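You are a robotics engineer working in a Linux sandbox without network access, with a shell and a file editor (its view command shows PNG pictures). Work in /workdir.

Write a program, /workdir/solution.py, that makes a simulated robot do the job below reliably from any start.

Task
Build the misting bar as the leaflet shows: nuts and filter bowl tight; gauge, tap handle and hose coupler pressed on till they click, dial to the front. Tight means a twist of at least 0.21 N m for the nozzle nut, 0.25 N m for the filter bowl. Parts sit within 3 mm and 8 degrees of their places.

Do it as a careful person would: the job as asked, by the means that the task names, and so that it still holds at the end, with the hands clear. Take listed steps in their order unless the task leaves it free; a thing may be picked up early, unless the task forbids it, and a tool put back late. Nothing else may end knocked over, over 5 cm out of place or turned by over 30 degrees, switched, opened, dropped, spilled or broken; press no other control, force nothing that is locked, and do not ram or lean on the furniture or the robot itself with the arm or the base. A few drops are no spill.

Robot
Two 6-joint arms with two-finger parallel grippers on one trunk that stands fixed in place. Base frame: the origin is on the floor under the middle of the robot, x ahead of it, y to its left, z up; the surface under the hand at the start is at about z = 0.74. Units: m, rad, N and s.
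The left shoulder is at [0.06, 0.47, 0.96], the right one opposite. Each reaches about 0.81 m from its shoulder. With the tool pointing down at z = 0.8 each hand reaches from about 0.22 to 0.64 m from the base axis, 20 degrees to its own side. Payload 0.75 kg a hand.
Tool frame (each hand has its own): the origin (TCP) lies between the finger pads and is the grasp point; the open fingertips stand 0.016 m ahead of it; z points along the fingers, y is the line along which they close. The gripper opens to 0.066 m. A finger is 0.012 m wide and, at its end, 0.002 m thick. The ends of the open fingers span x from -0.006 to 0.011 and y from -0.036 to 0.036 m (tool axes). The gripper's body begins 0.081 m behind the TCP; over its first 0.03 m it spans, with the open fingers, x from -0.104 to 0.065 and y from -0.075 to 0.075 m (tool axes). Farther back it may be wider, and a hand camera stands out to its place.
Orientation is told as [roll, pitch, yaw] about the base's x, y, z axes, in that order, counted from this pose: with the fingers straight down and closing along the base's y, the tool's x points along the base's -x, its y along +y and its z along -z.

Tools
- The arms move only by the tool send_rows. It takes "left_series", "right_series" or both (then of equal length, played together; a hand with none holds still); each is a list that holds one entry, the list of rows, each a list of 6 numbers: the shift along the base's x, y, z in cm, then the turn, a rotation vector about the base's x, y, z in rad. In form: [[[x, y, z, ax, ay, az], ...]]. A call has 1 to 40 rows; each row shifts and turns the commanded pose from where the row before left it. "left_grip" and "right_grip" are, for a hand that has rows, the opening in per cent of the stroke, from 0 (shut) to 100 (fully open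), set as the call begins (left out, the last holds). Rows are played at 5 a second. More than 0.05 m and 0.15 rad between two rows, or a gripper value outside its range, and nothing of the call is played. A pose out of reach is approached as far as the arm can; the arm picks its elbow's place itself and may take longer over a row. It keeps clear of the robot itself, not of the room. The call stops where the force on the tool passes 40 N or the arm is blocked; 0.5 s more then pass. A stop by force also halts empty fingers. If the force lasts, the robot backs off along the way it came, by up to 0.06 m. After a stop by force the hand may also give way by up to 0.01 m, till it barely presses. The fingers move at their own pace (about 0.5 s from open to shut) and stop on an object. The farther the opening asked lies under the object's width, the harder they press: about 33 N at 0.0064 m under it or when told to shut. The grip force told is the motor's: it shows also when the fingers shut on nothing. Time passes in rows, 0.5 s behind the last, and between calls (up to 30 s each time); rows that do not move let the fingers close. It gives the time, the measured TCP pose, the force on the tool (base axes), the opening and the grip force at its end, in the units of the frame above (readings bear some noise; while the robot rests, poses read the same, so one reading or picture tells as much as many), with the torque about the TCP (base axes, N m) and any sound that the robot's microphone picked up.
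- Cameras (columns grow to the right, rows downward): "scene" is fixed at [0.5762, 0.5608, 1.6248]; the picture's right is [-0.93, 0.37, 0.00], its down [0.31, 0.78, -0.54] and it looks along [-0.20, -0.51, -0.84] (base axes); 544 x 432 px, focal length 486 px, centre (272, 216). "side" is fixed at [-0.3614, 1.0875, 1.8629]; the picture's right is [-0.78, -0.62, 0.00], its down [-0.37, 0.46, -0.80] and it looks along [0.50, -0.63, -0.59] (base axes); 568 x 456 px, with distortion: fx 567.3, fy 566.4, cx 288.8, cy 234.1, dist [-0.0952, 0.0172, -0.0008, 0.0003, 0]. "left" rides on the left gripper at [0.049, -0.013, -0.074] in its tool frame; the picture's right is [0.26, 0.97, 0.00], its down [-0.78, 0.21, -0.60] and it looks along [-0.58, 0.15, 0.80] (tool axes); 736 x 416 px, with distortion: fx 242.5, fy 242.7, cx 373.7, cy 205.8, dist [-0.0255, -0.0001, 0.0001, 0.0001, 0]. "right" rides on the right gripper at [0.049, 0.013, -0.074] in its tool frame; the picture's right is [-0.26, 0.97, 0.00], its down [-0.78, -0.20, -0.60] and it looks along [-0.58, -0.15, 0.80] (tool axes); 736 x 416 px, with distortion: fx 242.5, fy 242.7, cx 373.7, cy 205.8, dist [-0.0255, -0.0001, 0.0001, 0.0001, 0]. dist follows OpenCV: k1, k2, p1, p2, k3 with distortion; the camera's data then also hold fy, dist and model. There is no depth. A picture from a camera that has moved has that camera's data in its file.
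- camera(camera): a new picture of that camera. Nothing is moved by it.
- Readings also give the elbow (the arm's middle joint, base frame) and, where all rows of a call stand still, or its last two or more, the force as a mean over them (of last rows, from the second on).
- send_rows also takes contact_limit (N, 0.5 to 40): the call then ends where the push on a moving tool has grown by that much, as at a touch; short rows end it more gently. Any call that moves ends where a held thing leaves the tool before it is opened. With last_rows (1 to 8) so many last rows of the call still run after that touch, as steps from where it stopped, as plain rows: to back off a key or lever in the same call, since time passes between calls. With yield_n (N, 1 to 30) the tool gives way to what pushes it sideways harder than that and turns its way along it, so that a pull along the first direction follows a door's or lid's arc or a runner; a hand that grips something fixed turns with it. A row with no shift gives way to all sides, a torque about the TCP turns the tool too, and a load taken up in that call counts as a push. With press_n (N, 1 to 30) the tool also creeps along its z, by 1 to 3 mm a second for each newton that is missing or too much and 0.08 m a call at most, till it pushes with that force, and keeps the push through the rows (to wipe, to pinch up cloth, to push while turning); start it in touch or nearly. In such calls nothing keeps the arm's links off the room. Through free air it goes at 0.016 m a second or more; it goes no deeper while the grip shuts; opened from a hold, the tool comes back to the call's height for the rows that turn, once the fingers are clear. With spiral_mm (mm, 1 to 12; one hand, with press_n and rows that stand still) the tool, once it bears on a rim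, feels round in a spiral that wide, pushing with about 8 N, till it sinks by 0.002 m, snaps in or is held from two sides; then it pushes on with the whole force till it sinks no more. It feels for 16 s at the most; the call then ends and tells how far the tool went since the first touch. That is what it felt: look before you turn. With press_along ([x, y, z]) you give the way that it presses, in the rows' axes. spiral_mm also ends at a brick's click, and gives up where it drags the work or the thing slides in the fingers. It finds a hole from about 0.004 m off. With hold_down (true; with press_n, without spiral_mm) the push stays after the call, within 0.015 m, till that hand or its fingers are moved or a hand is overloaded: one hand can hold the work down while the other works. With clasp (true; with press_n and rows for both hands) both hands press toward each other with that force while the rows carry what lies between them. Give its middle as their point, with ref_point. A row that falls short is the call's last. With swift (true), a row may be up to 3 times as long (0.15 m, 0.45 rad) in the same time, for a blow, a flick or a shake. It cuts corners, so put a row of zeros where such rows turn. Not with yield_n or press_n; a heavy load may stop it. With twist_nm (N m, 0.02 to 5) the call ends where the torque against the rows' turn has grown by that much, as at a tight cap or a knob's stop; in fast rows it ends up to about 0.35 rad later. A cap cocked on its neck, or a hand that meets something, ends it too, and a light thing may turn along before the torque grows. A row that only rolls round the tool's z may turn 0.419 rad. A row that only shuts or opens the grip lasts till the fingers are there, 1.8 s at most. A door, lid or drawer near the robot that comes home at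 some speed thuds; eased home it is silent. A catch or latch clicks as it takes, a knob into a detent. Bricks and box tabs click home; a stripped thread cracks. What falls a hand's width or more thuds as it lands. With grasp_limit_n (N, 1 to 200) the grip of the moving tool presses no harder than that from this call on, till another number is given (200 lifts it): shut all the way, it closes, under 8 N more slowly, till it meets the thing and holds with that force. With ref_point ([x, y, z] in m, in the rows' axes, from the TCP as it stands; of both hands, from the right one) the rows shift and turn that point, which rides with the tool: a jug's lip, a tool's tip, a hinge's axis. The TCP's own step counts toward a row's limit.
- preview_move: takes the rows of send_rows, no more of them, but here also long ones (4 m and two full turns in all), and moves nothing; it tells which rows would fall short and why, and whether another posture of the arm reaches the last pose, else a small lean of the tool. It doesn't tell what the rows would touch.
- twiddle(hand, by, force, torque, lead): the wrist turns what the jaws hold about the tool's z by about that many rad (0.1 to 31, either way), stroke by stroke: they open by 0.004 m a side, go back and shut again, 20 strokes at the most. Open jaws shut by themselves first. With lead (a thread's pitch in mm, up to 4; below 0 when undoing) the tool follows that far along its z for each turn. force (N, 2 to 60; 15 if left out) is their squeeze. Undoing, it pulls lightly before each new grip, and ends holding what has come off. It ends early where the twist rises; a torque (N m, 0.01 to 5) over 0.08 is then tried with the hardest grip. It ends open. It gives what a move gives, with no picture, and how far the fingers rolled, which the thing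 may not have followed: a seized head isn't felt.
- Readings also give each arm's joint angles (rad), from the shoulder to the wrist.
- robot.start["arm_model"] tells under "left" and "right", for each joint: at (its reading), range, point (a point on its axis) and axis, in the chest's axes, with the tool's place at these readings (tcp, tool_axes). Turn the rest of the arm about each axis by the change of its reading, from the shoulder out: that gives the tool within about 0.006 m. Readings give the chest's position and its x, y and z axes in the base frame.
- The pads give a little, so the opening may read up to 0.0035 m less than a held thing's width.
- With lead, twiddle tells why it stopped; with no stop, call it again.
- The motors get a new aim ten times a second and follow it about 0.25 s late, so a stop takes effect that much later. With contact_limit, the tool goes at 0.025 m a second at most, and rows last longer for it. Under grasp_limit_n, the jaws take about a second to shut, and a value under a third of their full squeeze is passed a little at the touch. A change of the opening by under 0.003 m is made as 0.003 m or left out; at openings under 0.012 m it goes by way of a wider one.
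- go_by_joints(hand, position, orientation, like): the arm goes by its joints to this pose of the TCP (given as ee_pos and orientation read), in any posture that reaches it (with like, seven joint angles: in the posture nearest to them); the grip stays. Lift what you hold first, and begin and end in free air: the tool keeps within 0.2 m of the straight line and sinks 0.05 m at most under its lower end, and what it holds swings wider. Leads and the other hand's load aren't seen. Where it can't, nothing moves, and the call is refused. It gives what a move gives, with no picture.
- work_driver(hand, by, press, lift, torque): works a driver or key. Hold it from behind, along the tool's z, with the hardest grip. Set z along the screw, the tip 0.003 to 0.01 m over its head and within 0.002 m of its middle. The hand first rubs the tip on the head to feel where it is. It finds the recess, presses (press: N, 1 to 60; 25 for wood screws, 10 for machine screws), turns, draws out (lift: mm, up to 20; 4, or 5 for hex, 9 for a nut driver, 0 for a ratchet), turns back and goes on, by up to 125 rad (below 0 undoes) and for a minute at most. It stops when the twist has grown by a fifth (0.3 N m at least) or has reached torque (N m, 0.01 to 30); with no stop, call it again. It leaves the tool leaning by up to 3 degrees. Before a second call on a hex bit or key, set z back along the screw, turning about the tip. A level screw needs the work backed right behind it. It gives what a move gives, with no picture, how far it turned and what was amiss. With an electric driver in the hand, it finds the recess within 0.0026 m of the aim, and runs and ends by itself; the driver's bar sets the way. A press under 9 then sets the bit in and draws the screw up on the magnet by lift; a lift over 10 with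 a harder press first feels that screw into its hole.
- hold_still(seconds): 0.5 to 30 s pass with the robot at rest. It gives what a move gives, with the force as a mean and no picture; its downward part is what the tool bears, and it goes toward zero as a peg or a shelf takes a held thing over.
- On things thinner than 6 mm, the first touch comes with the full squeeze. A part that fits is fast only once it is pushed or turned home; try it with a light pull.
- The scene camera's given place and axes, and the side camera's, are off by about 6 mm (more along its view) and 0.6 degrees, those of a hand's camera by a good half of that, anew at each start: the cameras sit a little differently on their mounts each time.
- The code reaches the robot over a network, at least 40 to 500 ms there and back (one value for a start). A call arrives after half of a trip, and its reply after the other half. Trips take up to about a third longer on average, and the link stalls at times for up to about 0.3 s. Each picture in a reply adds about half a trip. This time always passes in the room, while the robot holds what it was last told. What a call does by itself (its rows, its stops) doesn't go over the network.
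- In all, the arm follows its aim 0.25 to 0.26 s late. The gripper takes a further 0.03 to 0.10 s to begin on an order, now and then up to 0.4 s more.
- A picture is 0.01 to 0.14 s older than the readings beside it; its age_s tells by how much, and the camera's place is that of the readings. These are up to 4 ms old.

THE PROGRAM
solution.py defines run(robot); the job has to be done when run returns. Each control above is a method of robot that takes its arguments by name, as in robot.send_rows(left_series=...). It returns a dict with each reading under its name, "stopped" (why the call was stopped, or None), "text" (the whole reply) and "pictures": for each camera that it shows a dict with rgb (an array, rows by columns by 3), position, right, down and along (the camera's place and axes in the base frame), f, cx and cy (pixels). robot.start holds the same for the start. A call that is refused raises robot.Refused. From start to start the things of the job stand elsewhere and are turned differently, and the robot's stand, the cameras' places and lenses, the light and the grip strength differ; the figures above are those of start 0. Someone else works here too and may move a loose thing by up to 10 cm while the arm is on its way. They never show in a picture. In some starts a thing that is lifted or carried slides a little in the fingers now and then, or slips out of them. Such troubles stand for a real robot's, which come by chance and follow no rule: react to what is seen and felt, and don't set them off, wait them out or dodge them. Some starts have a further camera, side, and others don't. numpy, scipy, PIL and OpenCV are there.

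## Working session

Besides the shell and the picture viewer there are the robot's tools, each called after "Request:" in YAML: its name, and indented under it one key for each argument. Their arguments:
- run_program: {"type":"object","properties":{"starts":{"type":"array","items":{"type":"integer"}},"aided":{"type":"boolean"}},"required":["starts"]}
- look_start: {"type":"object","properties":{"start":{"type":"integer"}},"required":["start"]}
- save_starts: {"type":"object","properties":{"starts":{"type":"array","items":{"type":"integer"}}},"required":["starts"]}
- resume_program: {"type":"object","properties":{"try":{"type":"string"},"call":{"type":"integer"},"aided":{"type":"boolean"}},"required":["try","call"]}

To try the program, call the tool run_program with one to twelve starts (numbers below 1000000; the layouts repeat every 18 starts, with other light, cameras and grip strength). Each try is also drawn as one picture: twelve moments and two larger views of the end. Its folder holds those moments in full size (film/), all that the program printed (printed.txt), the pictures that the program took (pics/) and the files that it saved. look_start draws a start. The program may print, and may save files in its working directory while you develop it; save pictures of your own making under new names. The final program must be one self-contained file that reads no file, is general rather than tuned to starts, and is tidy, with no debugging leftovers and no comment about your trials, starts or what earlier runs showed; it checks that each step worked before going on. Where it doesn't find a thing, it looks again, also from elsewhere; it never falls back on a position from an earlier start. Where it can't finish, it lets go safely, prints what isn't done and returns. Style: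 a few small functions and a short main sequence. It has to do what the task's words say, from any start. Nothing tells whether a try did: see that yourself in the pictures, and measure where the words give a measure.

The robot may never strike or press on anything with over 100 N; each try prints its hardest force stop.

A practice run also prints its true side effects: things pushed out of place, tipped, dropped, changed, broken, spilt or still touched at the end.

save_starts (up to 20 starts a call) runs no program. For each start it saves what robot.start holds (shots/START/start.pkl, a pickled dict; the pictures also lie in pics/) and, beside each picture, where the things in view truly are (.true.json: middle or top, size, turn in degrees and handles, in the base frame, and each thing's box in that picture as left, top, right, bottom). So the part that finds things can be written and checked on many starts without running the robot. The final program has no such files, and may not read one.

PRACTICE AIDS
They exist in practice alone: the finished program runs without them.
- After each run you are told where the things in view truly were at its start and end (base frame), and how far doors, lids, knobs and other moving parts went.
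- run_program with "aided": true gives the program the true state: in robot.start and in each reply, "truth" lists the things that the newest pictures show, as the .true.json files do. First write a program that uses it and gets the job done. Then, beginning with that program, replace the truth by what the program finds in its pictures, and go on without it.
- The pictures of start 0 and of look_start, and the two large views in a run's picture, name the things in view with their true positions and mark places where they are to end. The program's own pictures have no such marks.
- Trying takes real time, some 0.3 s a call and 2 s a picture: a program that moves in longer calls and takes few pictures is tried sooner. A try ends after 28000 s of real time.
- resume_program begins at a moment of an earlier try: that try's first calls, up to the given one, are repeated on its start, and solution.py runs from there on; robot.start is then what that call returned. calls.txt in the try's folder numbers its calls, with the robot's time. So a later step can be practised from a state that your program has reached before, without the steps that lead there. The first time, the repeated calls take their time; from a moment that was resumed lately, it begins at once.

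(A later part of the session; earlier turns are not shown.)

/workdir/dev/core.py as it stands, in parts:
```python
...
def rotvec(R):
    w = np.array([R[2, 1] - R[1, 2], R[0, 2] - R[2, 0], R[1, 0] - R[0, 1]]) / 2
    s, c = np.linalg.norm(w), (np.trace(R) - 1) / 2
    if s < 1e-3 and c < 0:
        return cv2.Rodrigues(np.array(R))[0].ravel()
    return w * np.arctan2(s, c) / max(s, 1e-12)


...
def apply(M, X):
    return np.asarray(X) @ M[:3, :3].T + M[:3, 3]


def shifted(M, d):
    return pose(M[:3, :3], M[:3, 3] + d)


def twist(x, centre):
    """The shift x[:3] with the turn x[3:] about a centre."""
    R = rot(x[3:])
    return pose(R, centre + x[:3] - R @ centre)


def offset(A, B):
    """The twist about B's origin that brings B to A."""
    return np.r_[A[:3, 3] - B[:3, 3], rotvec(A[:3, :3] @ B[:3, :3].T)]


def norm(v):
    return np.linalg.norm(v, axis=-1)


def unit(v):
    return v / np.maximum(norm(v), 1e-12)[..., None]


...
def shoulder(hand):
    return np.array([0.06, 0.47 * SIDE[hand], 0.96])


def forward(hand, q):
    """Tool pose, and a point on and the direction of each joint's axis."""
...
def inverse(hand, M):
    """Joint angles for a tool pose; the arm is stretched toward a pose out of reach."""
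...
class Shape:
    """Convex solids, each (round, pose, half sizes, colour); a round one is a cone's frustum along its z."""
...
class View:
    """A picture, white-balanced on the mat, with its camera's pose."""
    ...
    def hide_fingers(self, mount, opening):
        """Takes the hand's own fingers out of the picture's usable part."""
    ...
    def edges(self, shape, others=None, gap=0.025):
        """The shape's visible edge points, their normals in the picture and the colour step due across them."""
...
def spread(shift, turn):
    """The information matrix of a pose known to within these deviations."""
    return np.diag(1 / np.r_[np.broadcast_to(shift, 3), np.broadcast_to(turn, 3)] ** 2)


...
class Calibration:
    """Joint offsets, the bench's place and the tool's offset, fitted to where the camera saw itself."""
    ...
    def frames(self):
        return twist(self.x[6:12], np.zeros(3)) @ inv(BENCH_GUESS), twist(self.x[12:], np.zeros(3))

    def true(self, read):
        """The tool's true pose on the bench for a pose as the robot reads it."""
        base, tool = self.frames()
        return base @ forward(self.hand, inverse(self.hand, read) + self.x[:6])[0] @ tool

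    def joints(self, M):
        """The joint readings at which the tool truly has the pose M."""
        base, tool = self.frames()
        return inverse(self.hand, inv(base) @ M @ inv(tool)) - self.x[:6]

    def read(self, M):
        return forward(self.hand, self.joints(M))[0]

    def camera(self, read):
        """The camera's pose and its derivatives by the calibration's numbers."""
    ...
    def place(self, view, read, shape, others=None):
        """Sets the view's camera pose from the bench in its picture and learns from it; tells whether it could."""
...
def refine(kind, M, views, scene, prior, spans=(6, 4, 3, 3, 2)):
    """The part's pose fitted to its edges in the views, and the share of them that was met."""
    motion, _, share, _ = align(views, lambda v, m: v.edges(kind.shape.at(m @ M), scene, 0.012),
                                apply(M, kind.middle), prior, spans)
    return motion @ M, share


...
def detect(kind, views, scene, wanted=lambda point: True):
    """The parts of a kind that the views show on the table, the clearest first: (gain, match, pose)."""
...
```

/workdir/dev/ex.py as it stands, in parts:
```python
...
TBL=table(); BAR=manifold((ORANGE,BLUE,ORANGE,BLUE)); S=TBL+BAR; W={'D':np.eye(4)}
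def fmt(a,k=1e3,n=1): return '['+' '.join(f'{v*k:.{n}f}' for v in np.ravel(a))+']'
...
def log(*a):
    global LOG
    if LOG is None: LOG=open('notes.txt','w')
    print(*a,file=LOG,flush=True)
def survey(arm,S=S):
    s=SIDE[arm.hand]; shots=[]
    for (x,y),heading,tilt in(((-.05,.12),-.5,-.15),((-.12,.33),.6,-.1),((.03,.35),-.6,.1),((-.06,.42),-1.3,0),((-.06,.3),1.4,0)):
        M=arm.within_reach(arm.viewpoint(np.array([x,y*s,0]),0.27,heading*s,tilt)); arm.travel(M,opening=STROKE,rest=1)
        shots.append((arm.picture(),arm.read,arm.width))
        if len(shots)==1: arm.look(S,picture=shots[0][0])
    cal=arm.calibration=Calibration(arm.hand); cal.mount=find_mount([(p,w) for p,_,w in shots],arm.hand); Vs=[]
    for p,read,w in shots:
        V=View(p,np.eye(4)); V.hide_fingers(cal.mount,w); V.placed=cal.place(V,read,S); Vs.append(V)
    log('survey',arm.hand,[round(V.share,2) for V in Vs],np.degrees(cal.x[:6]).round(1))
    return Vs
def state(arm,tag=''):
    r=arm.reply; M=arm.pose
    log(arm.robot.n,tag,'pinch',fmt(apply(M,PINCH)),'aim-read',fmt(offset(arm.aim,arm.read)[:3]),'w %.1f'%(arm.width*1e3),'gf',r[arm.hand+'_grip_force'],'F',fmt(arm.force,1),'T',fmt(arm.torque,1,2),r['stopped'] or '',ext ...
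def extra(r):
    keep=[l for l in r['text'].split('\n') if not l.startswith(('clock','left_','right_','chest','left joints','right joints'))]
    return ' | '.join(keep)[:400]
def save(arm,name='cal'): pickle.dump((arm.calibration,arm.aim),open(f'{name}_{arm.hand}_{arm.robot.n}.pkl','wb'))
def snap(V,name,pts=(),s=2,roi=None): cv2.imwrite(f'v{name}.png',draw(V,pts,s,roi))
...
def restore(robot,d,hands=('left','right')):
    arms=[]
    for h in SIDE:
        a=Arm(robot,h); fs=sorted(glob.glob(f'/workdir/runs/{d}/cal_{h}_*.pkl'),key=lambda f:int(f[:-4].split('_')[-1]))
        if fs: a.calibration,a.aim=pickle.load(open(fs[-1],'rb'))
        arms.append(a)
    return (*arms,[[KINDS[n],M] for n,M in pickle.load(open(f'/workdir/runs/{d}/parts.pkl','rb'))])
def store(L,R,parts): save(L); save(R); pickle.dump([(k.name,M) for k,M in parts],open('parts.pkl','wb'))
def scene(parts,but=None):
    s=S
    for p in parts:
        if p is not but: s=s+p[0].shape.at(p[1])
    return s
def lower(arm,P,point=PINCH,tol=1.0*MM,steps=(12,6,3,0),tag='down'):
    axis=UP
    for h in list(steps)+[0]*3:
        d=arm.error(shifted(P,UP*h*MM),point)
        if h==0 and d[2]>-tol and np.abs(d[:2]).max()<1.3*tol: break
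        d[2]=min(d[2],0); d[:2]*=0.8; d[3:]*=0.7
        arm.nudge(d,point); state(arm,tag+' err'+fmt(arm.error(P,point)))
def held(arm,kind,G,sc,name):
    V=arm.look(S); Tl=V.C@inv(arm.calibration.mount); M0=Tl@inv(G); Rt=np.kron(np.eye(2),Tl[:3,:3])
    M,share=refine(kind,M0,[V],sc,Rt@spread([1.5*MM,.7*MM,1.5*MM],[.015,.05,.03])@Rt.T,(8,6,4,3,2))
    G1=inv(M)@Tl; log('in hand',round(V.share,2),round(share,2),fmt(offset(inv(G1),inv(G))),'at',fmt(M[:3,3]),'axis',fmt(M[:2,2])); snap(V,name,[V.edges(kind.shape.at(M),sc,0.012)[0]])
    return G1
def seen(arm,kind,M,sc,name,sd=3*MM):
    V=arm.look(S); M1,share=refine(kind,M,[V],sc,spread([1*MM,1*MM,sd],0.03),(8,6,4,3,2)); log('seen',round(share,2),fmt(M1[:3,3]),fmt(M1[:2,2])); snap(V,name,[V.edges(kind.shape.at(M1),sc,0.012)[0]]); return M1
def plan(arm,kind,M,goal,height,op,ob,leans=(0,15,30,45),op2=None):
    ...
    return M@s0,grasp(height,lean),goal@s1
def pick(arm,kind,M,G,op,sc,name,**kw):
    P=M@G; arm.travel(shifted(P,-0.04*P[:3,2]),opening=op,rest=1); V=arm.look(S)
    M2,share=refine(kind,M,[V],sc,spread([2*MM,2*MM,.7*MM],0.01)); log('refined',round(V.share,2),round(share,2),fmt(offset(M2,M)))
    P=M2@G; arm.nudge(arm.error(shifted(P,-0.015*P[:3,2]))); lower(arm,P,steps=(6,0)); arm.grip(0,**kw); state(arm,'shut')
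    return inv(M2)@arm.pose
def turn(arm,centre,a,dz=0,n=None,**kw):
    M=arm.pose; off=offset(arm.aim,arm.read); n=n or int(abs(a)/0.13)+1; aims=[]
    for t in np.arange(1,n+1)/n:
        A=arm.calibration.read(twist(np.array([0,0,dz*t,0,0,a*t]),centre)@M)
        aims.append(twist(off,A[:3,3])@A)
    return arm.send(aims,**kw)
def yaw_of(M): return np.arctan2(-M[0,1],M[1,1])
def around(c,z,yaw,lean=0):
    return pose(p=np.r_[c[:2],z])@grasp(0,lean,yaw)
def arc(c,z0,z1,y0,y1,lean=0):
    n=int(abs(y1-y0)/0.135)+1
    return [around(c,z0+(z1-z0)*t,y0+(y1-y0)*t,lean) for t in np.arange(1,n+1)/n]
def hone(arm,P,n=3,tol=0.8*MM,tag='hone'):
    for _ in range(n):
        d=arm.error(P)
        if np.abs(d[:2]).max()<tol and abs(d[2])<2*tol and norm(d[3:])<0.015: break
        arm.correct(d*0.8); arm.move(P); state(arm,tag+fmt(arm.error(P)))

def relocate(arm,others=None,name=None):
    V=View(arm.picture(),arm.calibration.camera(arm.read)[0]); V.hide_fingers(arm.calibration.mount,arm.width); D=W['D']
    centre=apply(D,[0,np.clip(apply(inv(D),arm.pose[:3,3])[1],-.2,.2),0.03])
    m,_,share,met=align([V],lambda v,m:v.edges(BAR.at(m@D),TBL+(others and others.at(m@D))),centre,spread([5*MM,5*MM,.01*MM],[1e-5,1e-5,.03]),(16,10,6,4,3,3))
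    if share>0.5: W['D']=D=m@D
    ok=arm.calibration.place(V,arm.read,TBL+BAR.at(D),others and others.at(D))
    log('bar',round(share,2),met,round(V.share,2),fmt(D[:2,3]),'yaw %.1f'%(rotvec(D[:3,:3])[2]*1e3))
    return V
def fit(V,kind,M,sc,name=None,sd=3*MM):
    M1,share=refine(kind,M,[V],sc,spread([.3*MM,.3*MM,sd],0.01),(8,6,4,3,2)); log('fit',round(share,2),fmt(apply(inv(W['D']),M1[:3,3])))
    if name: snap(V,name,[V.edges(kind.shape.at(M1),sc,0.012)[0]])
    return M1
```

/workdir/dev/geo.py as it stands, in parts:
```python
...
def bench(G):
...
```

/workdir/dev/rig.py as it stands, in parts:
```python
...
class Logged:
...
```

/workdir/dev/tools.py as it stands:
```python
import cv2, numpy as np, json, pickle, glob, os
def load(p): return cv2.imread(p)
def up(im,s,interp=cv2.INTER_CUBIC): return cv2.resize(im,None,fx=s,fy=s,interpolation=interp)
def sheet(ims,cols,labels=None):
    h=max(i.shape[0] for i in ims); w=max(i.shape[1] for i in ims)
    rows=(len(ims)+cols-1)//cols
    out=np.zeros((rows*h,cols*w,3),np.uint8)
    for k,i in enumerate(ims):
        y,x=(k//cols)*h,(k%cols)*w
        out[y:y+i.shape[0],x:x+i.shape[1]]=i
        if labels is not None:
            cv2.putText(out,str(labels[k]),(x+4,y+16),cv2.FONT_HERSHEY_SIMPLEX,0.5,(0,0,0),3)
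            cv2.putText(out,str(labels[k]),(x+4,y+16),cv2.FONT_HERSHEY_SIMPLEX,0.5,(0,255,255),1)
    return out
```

```bash
cd /workdir; cat > src/f_move.py <<'E'


# ---------------------------------------------------------------- moving an arm

REACH = 0.596
PINCH = np.array([3.2, 0, 12]) * MM
PLAY, PLAY_BY_LOAD = np.array([2.2, 2.2, 6.5, 2.3, 2.8, 1.8]) * 1e-3, np.array([0, 0.028, 0, 0, 0, 0])
SAG = np.array([0, 0.044, 0.025, 0.03, 0.03, 0])


def reading(reply, hand):
    roll, pitch, yaw = reply[hand + '_orientation']
    return pose(rz(yaw) @ ry(pitch) @ rx(roll) @ DOWN, reply[hand + '_ee_pos'])


def give(hand, q):
    """How far each joint sags from its aim, and how far it trails it through friction."""
    M, points, axes = forward(hand, q)
    masses = np.array([points[2], points[3], points[3] + 0.1 * M[:3, 2]])
    shares = np.array([[0, 0, 0], [.25, .25, .5], [0, .35, .65], [0, 0, 1], [0, 0, 1], [0, 0, 0]])
    load = (np.cross(shares @ masses - points, -UP) * axes).sum(1)
    return SAG * load, PLAY + PLAY_BY_LOAD * np.abs(load)


def between(A, B, step, turn):
    """Evenly spaced poses after A up to B."""
    d = offset(B, A)
    n = int(max(norm(d[:3]) / step, norm(d[3:]) / turn)) + 1
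    return [twist(d * k / n, A[:3, 3]) @ A for k in range(1, n + 1)]


class Arm:
    """One arm with its gripper and camera. Poses given to it are true poses on the bench."""

    def __init__(self, robot, hand):
        self.robot, self.hand, self.calibration = robot, hand, Calibration(hand)
        self.note(robot.start)
        self.take_aim(pose(DOWN, self.read[:3, 3] + UP * 6 * MM))

    def note(self, reply):
        self.reply, self.read = reply, reading(reply, self.hand)
        self.width = reply[self.hand + '_grip_width']
        self.force = np.array(reply.get(self.hand + '_mean force', reply[self.hand + '_contact_force']))
        self.torque = np.array(reply[self.hand + '_ft_torque'])

    def take_aim(self, aim):
        """Starts afresh from a commanded pose."""
        self.aim, self.due, self.bias = aim, inverse(self.hand, self.read), np.zeros(6)
        self.trail = inverse(self.hand, aim) + give(self.hand, self.due)[0] - self.due

    @property
    def pose(self):
        return self.calibration.true(self.read)

    def wrist(self, M):
        """The wrist's place from the shoulder, in the bench's axes."""
        return M[:3, 3] - HAND * M[:3, 2] - apply(self.calibration.frames()[0], shoulder(self.hand))

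    def strain(self, M):
        """How awkward a tool pose is for the arm; infinite where it cannot take it."""
        q, reach = self.calibration.joints(M), norm(self.wrist(M))
        room = np.minimum(q - JOINT_LOW, JOINT_HIGH - q).min()
        if reach > REACH or room < 0:
            return np.inf
        return (max(reach - 0.56, 0) / 0.03) ** 2 + (max(0.3 - room, 0) / 0.2) ** 2 + 0.3 * q[3] ** 2 + 0.05 * q[5] ** 2

    def within_reach(self, M):
        """The pose, drawn level toward the shoulder as far as needed."""
        w = self.wrist(M)
        most = np.sqrt(max(REACH ** 2 - w[2] ** 2, 0.01))
        return shifted(M, np.r_[w[:2] * min(most / norm(w[:2]) - 1, 0), 0])

    def rows_to(self, target):
        """Rows to a pose as the robot reads it, allowing for the joints' sag and friction."""
        rows = []
        for M in between(forward(self.hand, self.due)[0], target, 0.035, 0.12):
            q = inverse(self.hand, M)
            sag, play = give(self.hand, q)
            self.trail, self.due = np.clip(self.trail + 20 * (q - self.due), -play, play), q
            aim = forward(self.hand, q - sag + self.trail)[0]
            for part in between(self.aim, twist(self.bias, aim[:3, 3]) @ aim, 0.049, 0.148):
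                d = offset(part, self.aim).round(4)
                self.aim = twist(d, self.aim[:3, 3]) @ self.aim
                rows.append([float(v) for v in np.r_[(d[:3] * 100).round(2), d[3:]]])
        return rows

    def move(self, *poses, opening=None, rest=0, **options):
        """Goes through the poses; tells whether it did so without being stopped."""
        rows = sum((self.rows_to(self.calibration.read(M)) for M in poses), []) + [[0.] * 6] * rest
        if opening is not None:
            options[self.hand + '_grip'] = float(np.clip(opening / STROKE * 100, 0, 100))
        for first in range(0, len(rows), 40):
            self.note(self.robot.send_rows(**{self.hand + '_series': [rows[first:first + 40]]}, **options))
            if self.reply['stopped'] or 'now the measured one' in self.reply['text']:
                self.take_aim(self.read)
                return False
        return True

    def trim(self, gain=0.6, height=True):
        """Makes later aims allow for what the hand now misses its pose by."""
        self.bias = self.bias + gain * offset(forward(self.hand, self.due)[0], self.read) * [1, 1, height, .6, .6, .6]

    def error(self, M, point=PINCH):
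        now = self.pose
        return np.r_[apply(M, point) - apply(now, point), rotvec(M[:3, :3] @ now[:3, :3].T)]

    def settle(self, M, within=1.2 * MM, tries=5):
        """Goes to a pose in free air and corrects the aim till the hand is there."""
        for _ in range(tries):
            if not self.move(M):
                return False
            d = self.error(M)
            self.trim()
            if norm(d[:3] * [1, 1, 0.6]) < within and norm(d[3:]) < 0.02:
                break
        return True

    def travel(self, M, height=0.14, **options):
        """Goes up, across and down to a pose."""
        ends = [self.within_reach(shifted(P, UP * max(height - P[2, 3], 0))) for P in (self.pose, M)]
        q0, q1 = (self.calibration.joints(P) for P in ends)
        n = int(max(norm(ends[1][:3, 3] - ends[0][:3, 3]) / 0.03, np.abs(q1 - q0).max() / 0.1)) + 2
        across = [self.within_reach(pose(self.calibration.true(forward(self.hand, q0 + t * (q1 - q0))[0])[:3, :3],
                                         (1 - t) * ends[0][:3, 3] + t * ends[1][:3, 3])) for t in np.linspace(0, 1, n)]
        arrived = self.move(*across, M, rest=1, **options)
        if arrived:
            self.trim()
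        return arrived

    def grip(self, opening, **options):
        return self.move(opening=opening, rest=2, **options)

    def picture(self):
        return self.robot.camera(camera=self.hand)['pictures'][self.hand]

    def look(self, scene, others=None, picture=None):
        """A view from the hand's camera, placed on the bench."""
        view = View(picture or self.picture(), np.eye(4))
        view.hide_fingers(self.calibration.mount, self.width)
        view.placed = self.calibration.place(view, self.read, scene, others)
        return view

    def viewpoint(self, point, distance, heading, tilt):
        """The tool pose that has a point in clear view, from a heading and with a forward tilt."""
        R = rz(heading) @ ry(-tilt) @ DOWN
        sight = unit(np.array([-0.24, 0.08 * SIDE[self.hand], 0.96]))
        return pose(R, point - R @ (sight * distance + self.calibration.mount[:3, 3]))
E
python - <<'E'
s=open('/workdir/dev/ex.py').read()
a=s.index('def state('); b=s.index('def extra(')
s=s[:a]+'''def state(arm,tag='',P=None):
    r=arm.reply; M=arm.pose; P=arm.calibration.true(forward(arm.hand,arm.due)[0]) if P is None else P
    log(arm.robot.n,tag,'err',fmt(arm.error(P)),'z %.1f'%(apply(M,PINCH)[2]*1e3),'w %.1f'%(arm.width*1e3),'gf %.0f'%r[arm.hand+'_grip_force'],'F',fmt(arm.force,1),'T',fmt(arm.torque,1,2),extra(r))
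'''+s[b:]
s=s.replace("('clock','left_','right_','chest','left joints','right joints')","('clock','left_','right_','chest','left joints','right joints','stops so far','taken')")
s=s.replace("pickle.dump((arm.calibration,arm.aim),","pickle.dump({k:v for k,v in vars(arm).items() if k not in('robot','reply')},").replace("a.calibration,a.aim=pickle.load(open(fs[-1],'rb'))","vars(a).update(pickle.load(open(fs[-1],'rb')))")
s=s.replace("arm.travel(M,opening=STROKE,rest=1)","arm.travel(M,opening=STROKE)")
a=s.index('def lower('); b=s.index('def held(')
s=s[:a]+'''def lower(arm,P,steps=(12,6,3,0),tag='down',limit=5):
    for h in steps:
        arm.move(shifted(P,UP*h*MM),rest=2); state(arm,tag+' %g'%h)
        if arm.force[2]>limit: return False
        arm.trim(0.5,h>=10)
    return True
'''+s[b:]
a=s.index('def pick('); b=s.index('def turn(')
s=s[:a]+'''def pick(arm,kind,M,G,op,sc,name,**kw):
    P=M@G; arm.travel(shifted(P,-0.04*P[:3,2]),opening=op); state(arm,'pre'); V=arm.look(S)
    M2,share=refine(kind,M,[V],sc,spread([2*MM,2*MM,.7*MM],[.01,.01,.05 if kind.symmetry else 1e-3])); log('refined',round(V.share,2),round(share,2),fmt(offset(M2,M))); snap(V,name,[V.edges(kind.shape.at(M2),sc,0.012)[0]])
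    P=M2@G; arm.settle(shifted(P,-0.015*P[:3,2])); state(arm,'near'); arm.settle(P,tries=2); state(arm,'at'); arm.grip(0,**kw); state(arm,'shut')
    return inv(M2)@arm.pose
'''+s[s.index('def yaw_of('):]
a=s.index('def hone('); b=s.index('def relocate(')
s=s[:a]+s[b:]
open('/workdir/dev/ex.py','w').write(s)
E
cat > solution.py <<'E'
import sys; sys.path.insert(0,'/workdir/dev')
from ex import *
def run(robot):
    robot=Logged(robot); L,R=Arm(robot,'left'),Arm(robot,'right')
    L.travel(pose(DOWN,(-0.2,0.6,0.3))); Vs=survey(R); parts=[]
    for kind in (BOWL,GAUGE,COUPLER,SCREEN,RING,HANDLE):
        f=detect(kind,Vs,scene(parts),lambda p:p[1]<0); log(kind.name,[(round(g),round(m,2),fmt(M[:3,3]),fmt(M[:3,2],1,2),fmt(M[:3,0],1,2)) for g,m,M in f])
        if f: parts.append([kind,f[0][2]])
    store(L,R,parts); log(R.reply.keys())
E
```

```text
(no output)
```

Request:
run_program:
  starts: [4]

```text
start 4: the program ran to its end; ended at 28 s after 11 calls; force stops 0; side effects: none; picture: runs/014_start4/film.png
truly, at the start (base frame, m): misting manifold middle [0.445, -0.03, 0.78], turned -90.0 degrees; tip strainer middle [0.31, 0.409, 0.762], turned 147.0 degrees; misting nozzle middle [0.269, 0.406, 0.76], turned 122.0 degrees; tip strainer middle [0.296, 0.283, 0.762], turned -10.0 degrees; misting nozzle middle [0.276, 0.359, 0.76], turned 93.0 degrees; tip strainer middle [0.296, 0.33, 0.762], turned -10.0 degrees; misting nozzle middle [0.535, 0.313, 0.76], turned -36.0 degrees; tip strainer middle [0.329, 0.223, 0.762], turned 79.0 degrees; misting nozzle middle [0.536, 0.203, 0.76], turned -18.0 degrees; sealing ring middle [0.415, -0.33, 0.759], turned -90.0 degrees; filter screen middle [0.454, -0.396, 0.775], turned -80.0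 degrees; nozzle nut middle [0.273, 0.212, 0.761], turned 58.0 degrees; nozzle nut middle [0.38, 0.372, 0.761], turned -90.0 degrees; nozzle nut middle [0.44, 0.372, 0.761], turned -90.0 degrees; nozzle nut middle [0.5, 0.372, 0.761], turned -90.0 degrees; filter bowl middle [0.318, -0.261, 0.776], turned -177.0 degrees
truly, at the end (base frame, m): misting manifold middle [0.445, -0.03, 0.78], turned -90.0 degrees; tip strainer middle [0.31, 0.409, 0.762], turned 147.0 degrees; misting nozzle middle [0.269, 0.406, 0.76], turned 122.0 degrees; tip strainer middle [0.296, 0.283, 0.762], turned -10.0 degrees; misting nozzle middle [0.276, 0.359, 0.76], turned 93.0 degrees; tip strainer middle [0.296, 0.33, 0.762], turned -10.0 degrees; misting nozzle middle [0.535, 0.313, 0.76], turned -36.0 degrees; tip strainer middle [0.329, 0.223, 0.762], turned 79.0 degrees; misting nozzle middle [0.536, 0.203, 0.76], turned -18.0 degrees; sealing ring middle [0.415, -0.33, 0.759], turned -90.0 degrees; filter screen middle [0.454, -0.396, 0.775], turned -80.0 degrees; nozzle nut middle [0.273, 0.212, 0.761], turned 58.0 degrees; nozzle nut middle [0.38, 0.372, 0.761], turned -90.0 degrees; nozzle nut middle [0.44, 0.372, 0.761], turned -90.0 degrees; nozzle nut middle [0.5, 0.372, 0.761], turned -90.0 degrees; filter bowl middle [0.318, -0.261, 0.776], turned -177.0 degrees
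```

```bash
cd /workdir; cat runs/014_start4/notes.txt runs/014_start4/printed.txt; tail -1 runs/014_start4/calls.txt
```

```text
survey right [np.float64(0.89), np.float64(0.74), np.float64(0.63), np.float64(0.62), np.float64(0.78)] [-0.  -0.4 -0.  -1.8 -0.8 -3.5]
filter bowl [(156, np.float64(0.93), '[-126.9 -230.9 1.9]', '[-0.00 -0.01 1.00]', '[1.00 0.00 0.00]')]
gauge [(640, np.float64(0.86), '[-28.7 -386.2 3.7]', '[-0.03 0.02 1.00]', '[1.00 0.00 0.03]')]
hose coupler [(172, np.float64(0.8), '[-114.8 -380.3 1.0]', '[0.00 0.01 1.00]', '[1.00 -0.00 -0.00]')]
filter screen [(457, np.float64(0.7), '[10.1 -366.8 0.8]', '[-0.02 0.01 1.00]', '[1.00 -0.01 0.02]')]
sealing ring [(455, np.float64(0.64), '[-29.9 -300.0 9.5]', '[-0.01 -0.00 1.00]', '[1.00 -0.00 0.01]')]
tap handle [(596, np.float64(0.74), '[-109.8 -312.9 7.8]', '[0.11 -0.99 -0.08]', '[-0.00 0.08 -1.00]')]
dict_keys(['stopped', 'text', 'clock', 'left_ee_pos', 'left_orientation', 'left_contact_force', 'left_mean force', 'left_ft_torque', 'left_grip_width', 'left_grip_force', 'left_joint angles', 'left_elbow', 'right_ee_pos', 'right_orientation', 'right_contact_force', 'right_mean force', 'right_ft_torque', 'right_grip_width', 'right_grip_force', 'right_joint angles', 'right_elbow', "right joints allow a turn about the tool's z of", 'chest position', 'chest axes', 'pictures'])
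11 27.8 s camera
```

```bash
cd /workdir; cat > solution.py <<'E'
import sys; sys.path.insert(0,'/workdir/dev')
from ex import *
def run(robot):
    robot=Logged(robot); L,R,parts=restore(robot,'014_start4')
    p=[p for p in parts if p[0] is RING][0]; kind,M=p; sc=scene(parts,p); goal=pose(p=np.array([0,FILTER_Y,46.6])*MM); op=0.062
    M,G,goal=plan(R,kind,M,goal,3.5,op,sc+BEHIND,(0,)); G=pick(R,kind,M,G,op,sc,'a',grasp_limit_n=3); snap(R.look(S),'b')
    R.grip(0); state(R,'again')
    R.travel(shifted(goal@G,UP*0.035)); state(R,'over'); G=held(R,kind,G,sc,'c')
    lower(R,goal@G,(25,18,14,11,9,7,5,3,1)); held(R,kind,G,sc,'d')
    R.grip(op); R.move(shifted(goal@G,UP*0.04)); seen(R,kind,goal,sc,'e',8*MM); p[1]=goal
    store(L,R,parts)
E
```

```text
(no output)
```

Request:
resume_program:
  try: "014_start4"
  call: 11

```text
start 4: the program ran to its end; ended at 56 s after 21 calls; force stops 0; side effects: none; picture: runs/015_start4/film.png
truly, at the start (base frame, m): misting manifold middle [0.445, -0.03, 0.78], turned -90.0 degrees; tip strainer middle [0.31, 0.409, 0.762], turned 147.0 degrees; misting nozzle middle [0.269, 0.406, 0.76], turned 122.0 degrees; tip strainer middle [0.296, 0.283, 0.762], turned -10.0 degrees; misting nozzle middle [0.276, 0.359, 0.76], turned 93.0 degrees; tip strainer middle [0.296, 0.33, 0.762], turned -10.0 degrees; misting nozzle middle [0.535, 0.313, 0.76], turned -36.0 degrees; tip strainer middle [0.329, 0.223, 0.762], turned 79.0 degrees; misting nozzle middle [0.536, 0.203, 0.76], turned -18.0 degrees; sealing ring middle [0.415, -0.33, 0.759], turned -90.0 degrees; filter screen middle [0.454, -0.396, 0.775], turned -80.0 degrees; nozzle nut middle [0.273, 0.212, 0.761], turned 58.0 degrees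; nozzle nut middle [0.38, 0.372, 0.761], turned -90.0 degrees; nozzle nut middle [0.44, 0.372, 0.761], turned -90.0 degrees; nozzle nut middle [0.5, 0.372, 0.761], turned -90.0 degrees; filter bowl middle [0.318, -0.261, 0.776], turned -177.0 degrees
truly, at the end (base frame, m): misting manifold middle [0.445, -0.03, 0.78], turned -90.0 degrees; tip strainer middle [0.31, 0.409, 0.762], turned 147.0 degrees; misting nozzle middle [0.269, 0.406, 0.76], turned 122.0 degrees; tip strainer middle [0.296, 0.283, 0.762], turned -10.0 degrees; misting nozzle middle [0.276, 0.359, 0.76], turned 93.0 degrees; tip strainer middle [0.296, 0.33, 0.762], turned -10.0 degrees; misting nozzle middle [0.535, 0.313, 0.76], turned -36.0 degrees; tip strainer middle [0.329, 0.223, 0.762], turned 78.0 degrees; misting nozzle middle [0.536, 0.203, 0.76], turned -19.0 degrees; sealing ring middle [0.446, -0.065, 0.796], turned -30.0 degrees; filter screen middle [0.454, -0.396, 0.775], turned -80.0 degrees; nozzle nut middle [0.273, 0.212, 0.761], turned 58.0 degrees; nozzle nut middle [0.38, 0.372, 0.761], turned -90.0 degrees; nozzle nut middle [0.44, 0.372, 0.761], turned -90.0 degrees; nozzle nut middle [0.5, 0.372, 0.761], turned -90.0 degrees; filter bowl middle [0.318, -0.261, 0.776], turned -177.0 degrees
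```

```bash
cd /workdir; cat runs/015_start4/notes.txt runs/015_start4/printed.txt; tail -1 runs/015_start4/calls.txt; cat > tmp/v.py <<'E'
import sys; sys.path.insert(0,'/workdir/dev')
from tools import *
d=sys.argv[1]; names=sys.argv[2].split(','); w=int(sys.argv[3]) if len(sys.argv)>3 else 500; cols=int(sys.argv[4]) if len(sys.argv)>4 else 3
ims=[load(f'/workdir/runs/{d}/v{n}.png') for n in names]
def crop(i):
    H,W=i.shape[:2]; return cv2.getRectSubPix(i,(w,min(w,H)),(W/2,H*.56)) if w<W else cv2.resize(i,None,fx=.5,fy=.5,interpolation=cv2.INTER_AREA)
cv2.imwrite('/workdir/tmp/a.png',sheet([crop(i) for i in ims],cols,names))
E
python tmp/v.py 015_start4 a,b,c,d,e 460
```

```text
plan sealing ring [1.5]
1 pre err [1.7 1.1 1.8 -4.5 5.3 2.1] z 51.2 w 62.0 gf 0 F [-0.8 -0.9 0.2] T [-0.01 0.04 0.01] 
refined 0.65 0.96 [-0.3 0.1 0.4 0.3 3.1 -0.0]
6 near err [0.3 0.5 0.8 3.5 -11.4 0.6] z 27.6 w 62.0 gf 0 F [-2.3 -1.9 0.5] T [-0.02 -0.07 0.01] 
8 at err [-2.3 -1.4 -2.6 -3.0 9.8 1.5] z 16.0 w 62.0 gf 0 F [-0.1 0.9 1.4] T [0.00 0.08 0.00] 
9 shut err [-0.7 -1.1 -1.3 -3.3 6.7 1.5] z 14.7 w 28.8 gf 3 F [0.3 0.2 2.0] T [-0.02 0.08 0.05] 
11 again err [-0.7 -1.1 -1.3 -3.3 6.8 1.5] z 14.7 w 28.8 gf 2 F [0.2 0.4 3.8] T [-0.01 0.02 0.05] 
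12 over err [-0.1 -1.1 0.6 -5.5 -0.2 -1.0] z 85.8 w 28.8 gf 2 F [2.0 1.2 0.5] T [-0.02 0.10 0.01] 
in hand 0.84 0.13 [0.3 -0.2 0.4 0.3 16.9 -7.9] at [0.2 -34.2 80.7] axis [8.3 8.9]
14 down 25 err [-0.4 -0.4 2.0 -0.6 -2.3 2.6] z 74.9 w 28.8 gf 3 F [4.5 4.5 -1.1] T [-0.07 0.03 0.01] 
15 down 18 err [0.5 -0.3 -0.2 -4.5 -4.6 0.0] z 70.1 w 28.8 gf 3 F [0.5 0.4 0.9] T [-0.06 0.01 0.03] 
16 down 14 err [-0.1 0.1 0.1 -1.7 -4.1 -1.1] z 65.8 w 28.8 gf 3 F [-0.5 -0.5 2.3] T [-0.06 0.12 -0.01] 
17 down 11 err [-0.6 -0.4 -2.2 -4.8 0.3 -0.3] z 65.1 w 28.6 gf 2 F [-0.3 0.4 6.0] T [-0.13 0.06 -0.05] 
in hand 0.81 0.14 [0.1 -0.0 0.1 0.2 4.9 -10.6] at [0.4 -34.9 59.9] axis [2.1 0.2]
seen 0.76 [0.4 -35.9 47.8] [-5.0 0.3]
32 56.0 s camera
```

View /workdir/tmp/a.png

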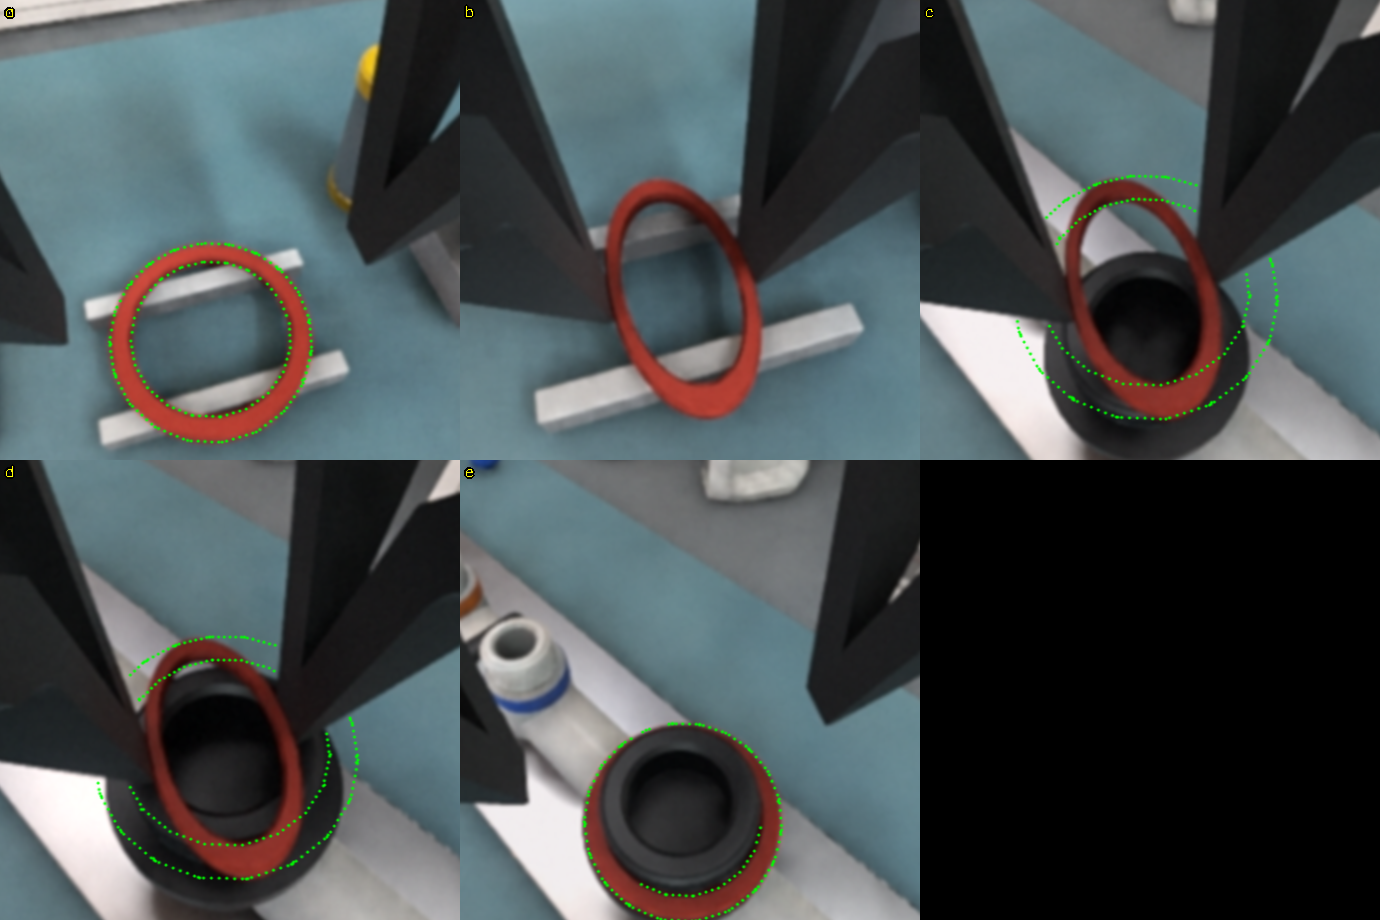

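```bash
cd /workdir; cat >> dev/ex.py <<'E'
def screw(arm,kind,c0,foot,height,op,others,ya,yb,lean=0,goal_t=0.36,n=20,press=4*MM,sign=1):
    tot=0; y0=yaw_of(arm.pose); c=apply(W['D'],c0)
    for i in range(n):
        z=foot+height*MM; dz=(y0-yb)/6.28*0.002
        arm.move(around(c,z-press,y0,lean),rest=2); state(arm,'press')
        ok=arm.move(*arc(c,z-press,z-press-dz,y0,yb,lean),rest=2,twist_nm=0.14); y=yaw_of(arm.pose); tot+=(y0-y)%6.283; state(arm,'turn %.2f'%tot)
        done=False
        if not ok:
            z=apply(arm.pose,PINCH)[2]
            while y>yb-0.3 and not done and arm.width>op-0.016:
                y-=0.12; tot+=.12; arm.move(around(c,z-press,y,lean),rest=2); state(arm,'  step %.2f'%tot); done=arm.torque[2]>goal_t
        if arm.width<op-0.017: return
        arm.move(around(c,z,y,lean),rest=1,opening=op); state(arm,'open'); y0=ya
        if done: break
        arm.move(*arc(c,z,z,y,y0,lean),rest=1); state(arm,'back'); arm.trim()
        V=relocate(arm,others); c=apply(W['D'],c0); foot=fit(V,kind,W['D']@pose(p=c0+UP*(foot-dz)),TBL+(BAR+others).at(W['D']),f't{i}')[2,3]
        arm.settle(around(c,foot+height*MM,y0,lean),tries=3); arm.grip(0,grasp_limit_n=200); state(arm,'grip')
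    V=relocate(arm,others); fit(V,kind,W['D']@pose(p=c0+UP*foot),TBL+(BAR+others).at(W['D']),'tz')
E
cat > solution.py <<'E'
import sys; sys.path.insert(0,'/workdir/dev')
from ex import *
def run(robot):
    robot=Logged(robot); L,R,parts=restore(robot,'015_start4')
    p=[p for p in parts if p[0] is SCREEN][0]; kind,M=p; sc=scene(parts,p); goal=pose(p=np.array([0,FILTER_Y,59.2])*MM); op=0.04
    M,G,goal=plan(R,kind,M,goal,42,op,sc+BEHIND,(0,)); G=pick(R,kind,M,G,op,sc,'a',grasp_limit_n=200)
    R.travel(shifted(goal@G,UP*0.02),height=0.16); state(R,'over'); G=held(R,kind,G,sc,'b')
    lower(R,goal@G,(12,6,3,0,-3,-6,-9,-12,-15,-18,-21,-24,-27)); held(R,kind,G,sc,'c'); M=R.pose@inv(G)
    R.grip(op); R.move(shifted(R.pose,UP*0.03)); p[1]=seen(R,kind,M,sc,'d',8*MM); others=kind.shape.at(p[1])
    p=[p for p in parts if p[0] is BOWL][0]; kind,M=p; sc=scene(parts,p); goal=pose(p=np.array([0,FILTER_Y,59.2])*MM); op=0.06
    M,G,goal=plan(R,kind,M,goal,40,op,sc+BEHIND,(0,)); G=pick(R,kind,M,G,op,sc,'e')
    R.travel(shifted(goal@G,UP*0.055),height=0.18); state(R,'over'); G=held(R,kind,G,sc,'f')
    lower(R,goal@G,(45,35,20,10,5,2,0,-2,-4,-6,-8)); held(R,kind,G,sc,'g'); p[1]=R.pose@inv(G); log(yaw_of(R.pose),R.calibration.joints(R.pose))
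    store(L,R,parts)
E
```

```text
(no output)
```

Request:
resume_program:
  try: "015_start4"
  call: 32

```text
start 4: the program ran to its end; ended at 114 s after 43 calls; force stops 0; side effects: mist bowl is still touched; picture: runs/016_start4/film.png
truly, at the start (base frame, m): misting manifold middle [0.445, -0.03, 0.78], turned -90.0 degrees; tip strainer middle [0.31, 0.409, 0.762], turned 147.0 degrees; misting nozzle middle [0.269, 0.406, 0.76], turned 122.0 degrees; tip strainer middle [0.296, 0.283, 0.762], turned -10.0 degrees; misting nozzle middle [0.276, 0.359, 0.76], turned 93.0 degrees; tip strainer middle [0.296, 0.33, 0.762], turned -10.0 degrees; misting nozzle middle [0.535, 0.313, 0.76], turned -36.0 degrees; tip strainer middle [0.329, 0.223, 0.762], turned 79.0 degrees; misting nozzle middle [0.536, 0.203, 0.76], turned -18.0 degrees; sealing ring middle [0.415, -0.33, 0.759], turned -90.0 degrees; filter screen middle [0.454, -0.396, 0.775], turned -80.0 degrees; nozzle nut middle [0.273, 0.212, 0.761], turned 58.0 degrees; nozzle nut middle [0.38, 0.372, 0.761], turned -90.0 degrees; nozzle nut middle [0.44, 0.372, 0.761], turned -90.0 degrees; nozzle nut middle [0.5, 0.372, 0.761], turned -90.0 degrees; filter bowl middle [0.318, -0.261, 0.776], turned -177.0 degrees
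truly, at the end (base frame, m): misting manifold middle [0.445, -0.03, 0.78], turned -90.0 degrees; tip strainer middle [0.31, 0.409, 0.762], turned 147.0 degrees; misting nozzle middle [0.269, 0.406, 0.76], turned 122.0 degrees; tip strainer middle [0.296, 0.283, 0.762], turned -10.0 degrees; misting nozzle middle [0.276, 0.359, 0.76], turned 93.0 degrees; tip strainer middle [0.296, 0.33, 0.762], turned -10.0 degrees; misting nozzle middle [0.535, 0.313, 0.76], turned -36.0 degrees; tip strainer middle [0.329, 0.223, 0.762], turned 79.0 degrees; misting nozzle middle [0.536, 0.203, 0.76], turned -18.0 degrees; sealing ring middle [0.446, -0.065, 0.796], turned -30.0 degrees; filter screen middle [0.446, -0.065, 0.821], turned -5.0 degrees; nozzle nut middle [0.273, 0.212, 0.761], turned 58.0 degrees; nozzle nut middle [0.38, 0.372, 0.761], turned -90.0 degrees; nozzle nut middle [0.44, 0.372, 0.761], turned -90.0 degrees; nozzle nut middle [0.5, 0.372, 0.761], turned -90.0 degrees; filter bowl middle [0.445, -0.065, 0.832], turned -132.0 degrees
```

```bash
cd /workdir; cat runs/016_start4/notes.txt runs/016_start4/printed.txt; tail -1 runs/016_start4/calls.txt; python tmp/v.py 016_start4 b,c,d,e,f,g 500
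```

```text
plan filter screen [0.4]
1 pre err [-0.8 0.3 -1.6 3.2 9.0 -2.5] z 84.4 w 41.4 gf 0 F [0.0 -0.8 0.6] T [0.00 0.13 0.00] 
refined 0.63 0.54 [-0.7 0.3 -0.1 4.8 7.2 0.0]
4 near err [0.2 -0.4 1.1 2.1 1.9 1.0] z 56.6 w 41.4 gf 0 F [1.0 -0.4 1.3] T [-0.03 0.05 0.00] 
6 at err [1.2 0.4 0.5 1.3 1.8 2.1] z 42.2 w 41.4 gf 0 F [0.6 -0.3 1.5] T [-0.04 0.02 0.05] 
7 shut err [1.0 0.6 0.6 1.0 3.7 0.0] z 42.1 w 24.2 gf 31 F [0.6 0.2 4.3] T [-0.08 0.05 0.01] 
8 over err [1.5 0.3 2.2 -1.0 -14.8 1.7] z 118.4 w 24.2 gf 31 F [-4.1 -2.7 -0.3] T [0.08 -0.03 0.02] 
in hand 0.78 0.62 [-0.2 0.4 0.6 -18.8 12.2 1.1] at [-2.6 -35.3 75.7] axis [32.0 13.0]
10 down 12 err [-0.6 0.2 -1.8 -0.8 -9.3 1.4] z 115.0 w 24.2 gf 31 F [5.5 5.1 -0.4] T [-0.02 0.06 0.00] 
11 down 6 err [-0.8 -0.2 -0.6 -0.5 -2.4 0.8] z 107.8 w 24.2 gf 30 F [0.9 1.2 0.7] T [-0.03 0.03 -0.01] 
12 down 3 err [-1.0 -0.6 -1.0 -0.6 -2.4 0.6] z 105.2 w 24.2 gf 31 F [0.7 0.5 1.3] T [-0.03 0.06 -0.01] 
13 down 0 err [-0.5 0.2 0.5 -0.6 -2.5 0.1] z 100.7 w 24.2 gf 31 F [1.2 0.8 1.1] T [-0.01 0.07 0.02] 
14 down -3 err [-0.4 0.4 0.9 0.3 -2.6 -0.1] z 97.3 w 24.2 gf 30 F [-0.4 -0.1 1.1] T [-0.03 0.10 0.03] 
15 down -6 err [0.3 0.6 2.8 0.4 -0.6 -0.6] z 92.4 w 24.2 gf 31 F [1.2 1.6 0.6] T [0.02 0.09 -0.01] 
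16 down -9 err [0.3 0.6 1.0 1.4 0.3 -0.6] z 91.2 w 24.2 gf 31 F [-0.8 -0.7 1.0] T [-0.01 0.12 -0.01] 
17 down -12 err [-0.3 -0.0 0.7 -0.6 0.4 -1.8] z 88.5 w 24.2 gf 31 F [-0.2 -0.5 1.3] T [-0.07 0.04 0.03] 
18 down -15 err [-0.6 -0.3 -2.1 -2.5 2.5 -0.9] z 88.3 w 24.2 gf 31 F [0.1 -0.4 7.1] T [-0.21 0.11 0.00] 
in hand 0.78 0.56 [1.0 -0.0 -0.2 0.4 17.9 -0.2] at [0.9 -35.6 46.3] axis [-4.8 16.3]
seen 0.79 [0.6 -35.1 46.3] [1.0 13.6]
plan filter bowl [0.4]
23 pre err [-2.9 -0.8 -3.2 -3.2 4.2 -1.4] z 85.2 w 60.1 gf 0 F [1.1 0.3 2.0] T [-0.02 0.06 -0.04] 
refined 0.66 0.57 [0.2 0.7 0.0 -3.6 -0.1 -0.0]
29 near err [2.0 0.6 1.4 4.4 -1.6 -3.2] z 55.6 w 60.1 gf 0 F [0.7 0.5 -0.8] T [0.07 -0.05 -0.05] 
30 at err [-0.9 -0.3 -1.1 -8.0 3.6 4.8] z 43.0 w 60.1 gf 0 F [0.0 -0.9 0.5] T [0.02 -0.03 0.00] 
31 shut err [-0.4 0.1 -0.3 -6.0 1.3 4.8] z 42.2 w 44.2 gf 31 F [-0.1 0.3 3.2] T [-0.08 0.03 -0.02] 
32 over err [-2.6 1.8 -4.2 -6.9 7.3 3.6] z 158.6 w 44.2 gf 31 F [2.4 3.0 -0.7] T [-0.08 0.07 -0.01] 
in hand 0.74 0.6 [0.5 -0.5 0.0 4.5 -10.1 -0.0] at [3.2 -37.1 117.9] axis [-11.6 -16.9]
34 down 45 err [-1.4 1.9 4.9 3.6 -8.6 3.4] z 139.7 w 44.2 gf 31 F [-4.5 -4.3 -0.9] T [-0.09 0.03 0.03] 
35 down 35 err [-1.2 0.4 2.3 1.9 -2.4 2.5] z 132.2 w 44.2 gf 31 F [1.0 0.7 0.9] T [-0.05 0.08 0.00] 
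36 down 20 err [0.3 0.9 0.9 3.7 -2.6 3.2] z 118.6 w 44.2 gf 31 F [1.1 0.5 0.9] T [-0.01 0.07 0.01] 
37 down 10 err [0.2 0.9 -0.9 1.8 -0.6 2.3] z 110.4 w 44.2 gf 31 F [1.1 0.7 0.5] T [-0.02 0.05 -0.02] 
38 down 5 err [-0.2 0.4 -0.9 1.8 -0.6 2.0] z 105.4 w 44.2 gf 30 F [0.5 0.6 1.0] T [-0.05 0.10 0.01] 
39 down 2 err [-0.0 0.4 -0.7 1.8 -0.6 1.7] z 102.2 w 44.2 gf 31 F [0.9 0.3 0.7] T [-0.06 0.09 0.00] 
40 down 0 err [0.5 0.4 -0.3 1.7 -0.6 1.5] z 99.8 w 44.0 gf 31 F [1.0 0.8 0.9] T [-0.04 0.05 0.03] 
41 down -2 err [0.4 0.3 -0.8 3.7 -0.8 1.4] z 98.3 w 44.0 gf 31 F [-1.0 -1.7 3.6] T [0.01 0.05 0.05] 
42 down -4 err [0.2 0.2 -2.7 -0.1 1.5 -0.8] z 98.2 w 44.0 gf 31 F [0.5 -0.2 11.7] T [-0.19 0.33 -0.02] 
in hand 0.77 0.64 [-0.6 -0.2 0.1 0.8 -13.5 0.0] at [0.1 -34.7 57.8] axis [-2.1 -14.3]
1.5666863190330507 [ 0.7988  0.8722  0.863   0.0306  1.4262 -0.695 ]
75 113.7 s camera
```

View /workdir/tmp/a.png

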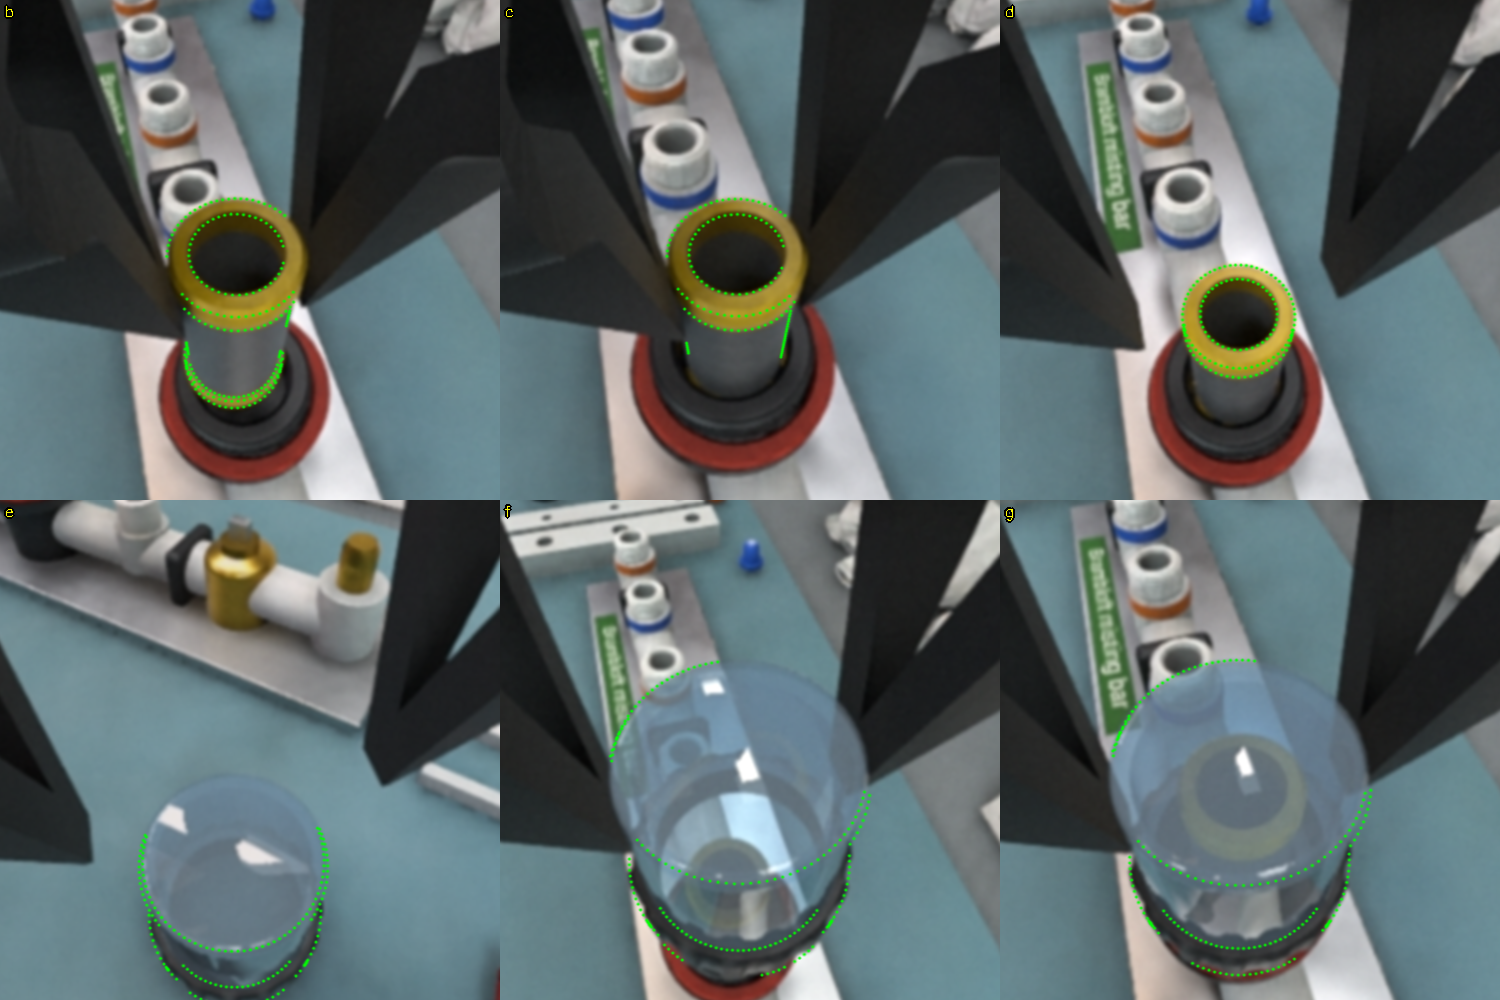

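```bash
cd /workdir; cat > solution.py <<'E'
import sys; sys.path.insert(0,'/workdir/dev')
from ex import *
def run(robot):
    robot=Logged(robot); L,R,parts=restore(robot,'016_start4')
    others=Shape(sum((k.shape.at(M).solids for k,M in parts if k in (RING,)),[]))
    screw(R,BOWL,np.array([0,FILTER_Y*MM,0]),0.0575,40.5,0.06,others,1.9,-0.6,goal_t=0.42,n=14)
    R.move(shifted(R.pose,UP*0.06)); store(L,R,parts)
E
```

```text
(no output)
```

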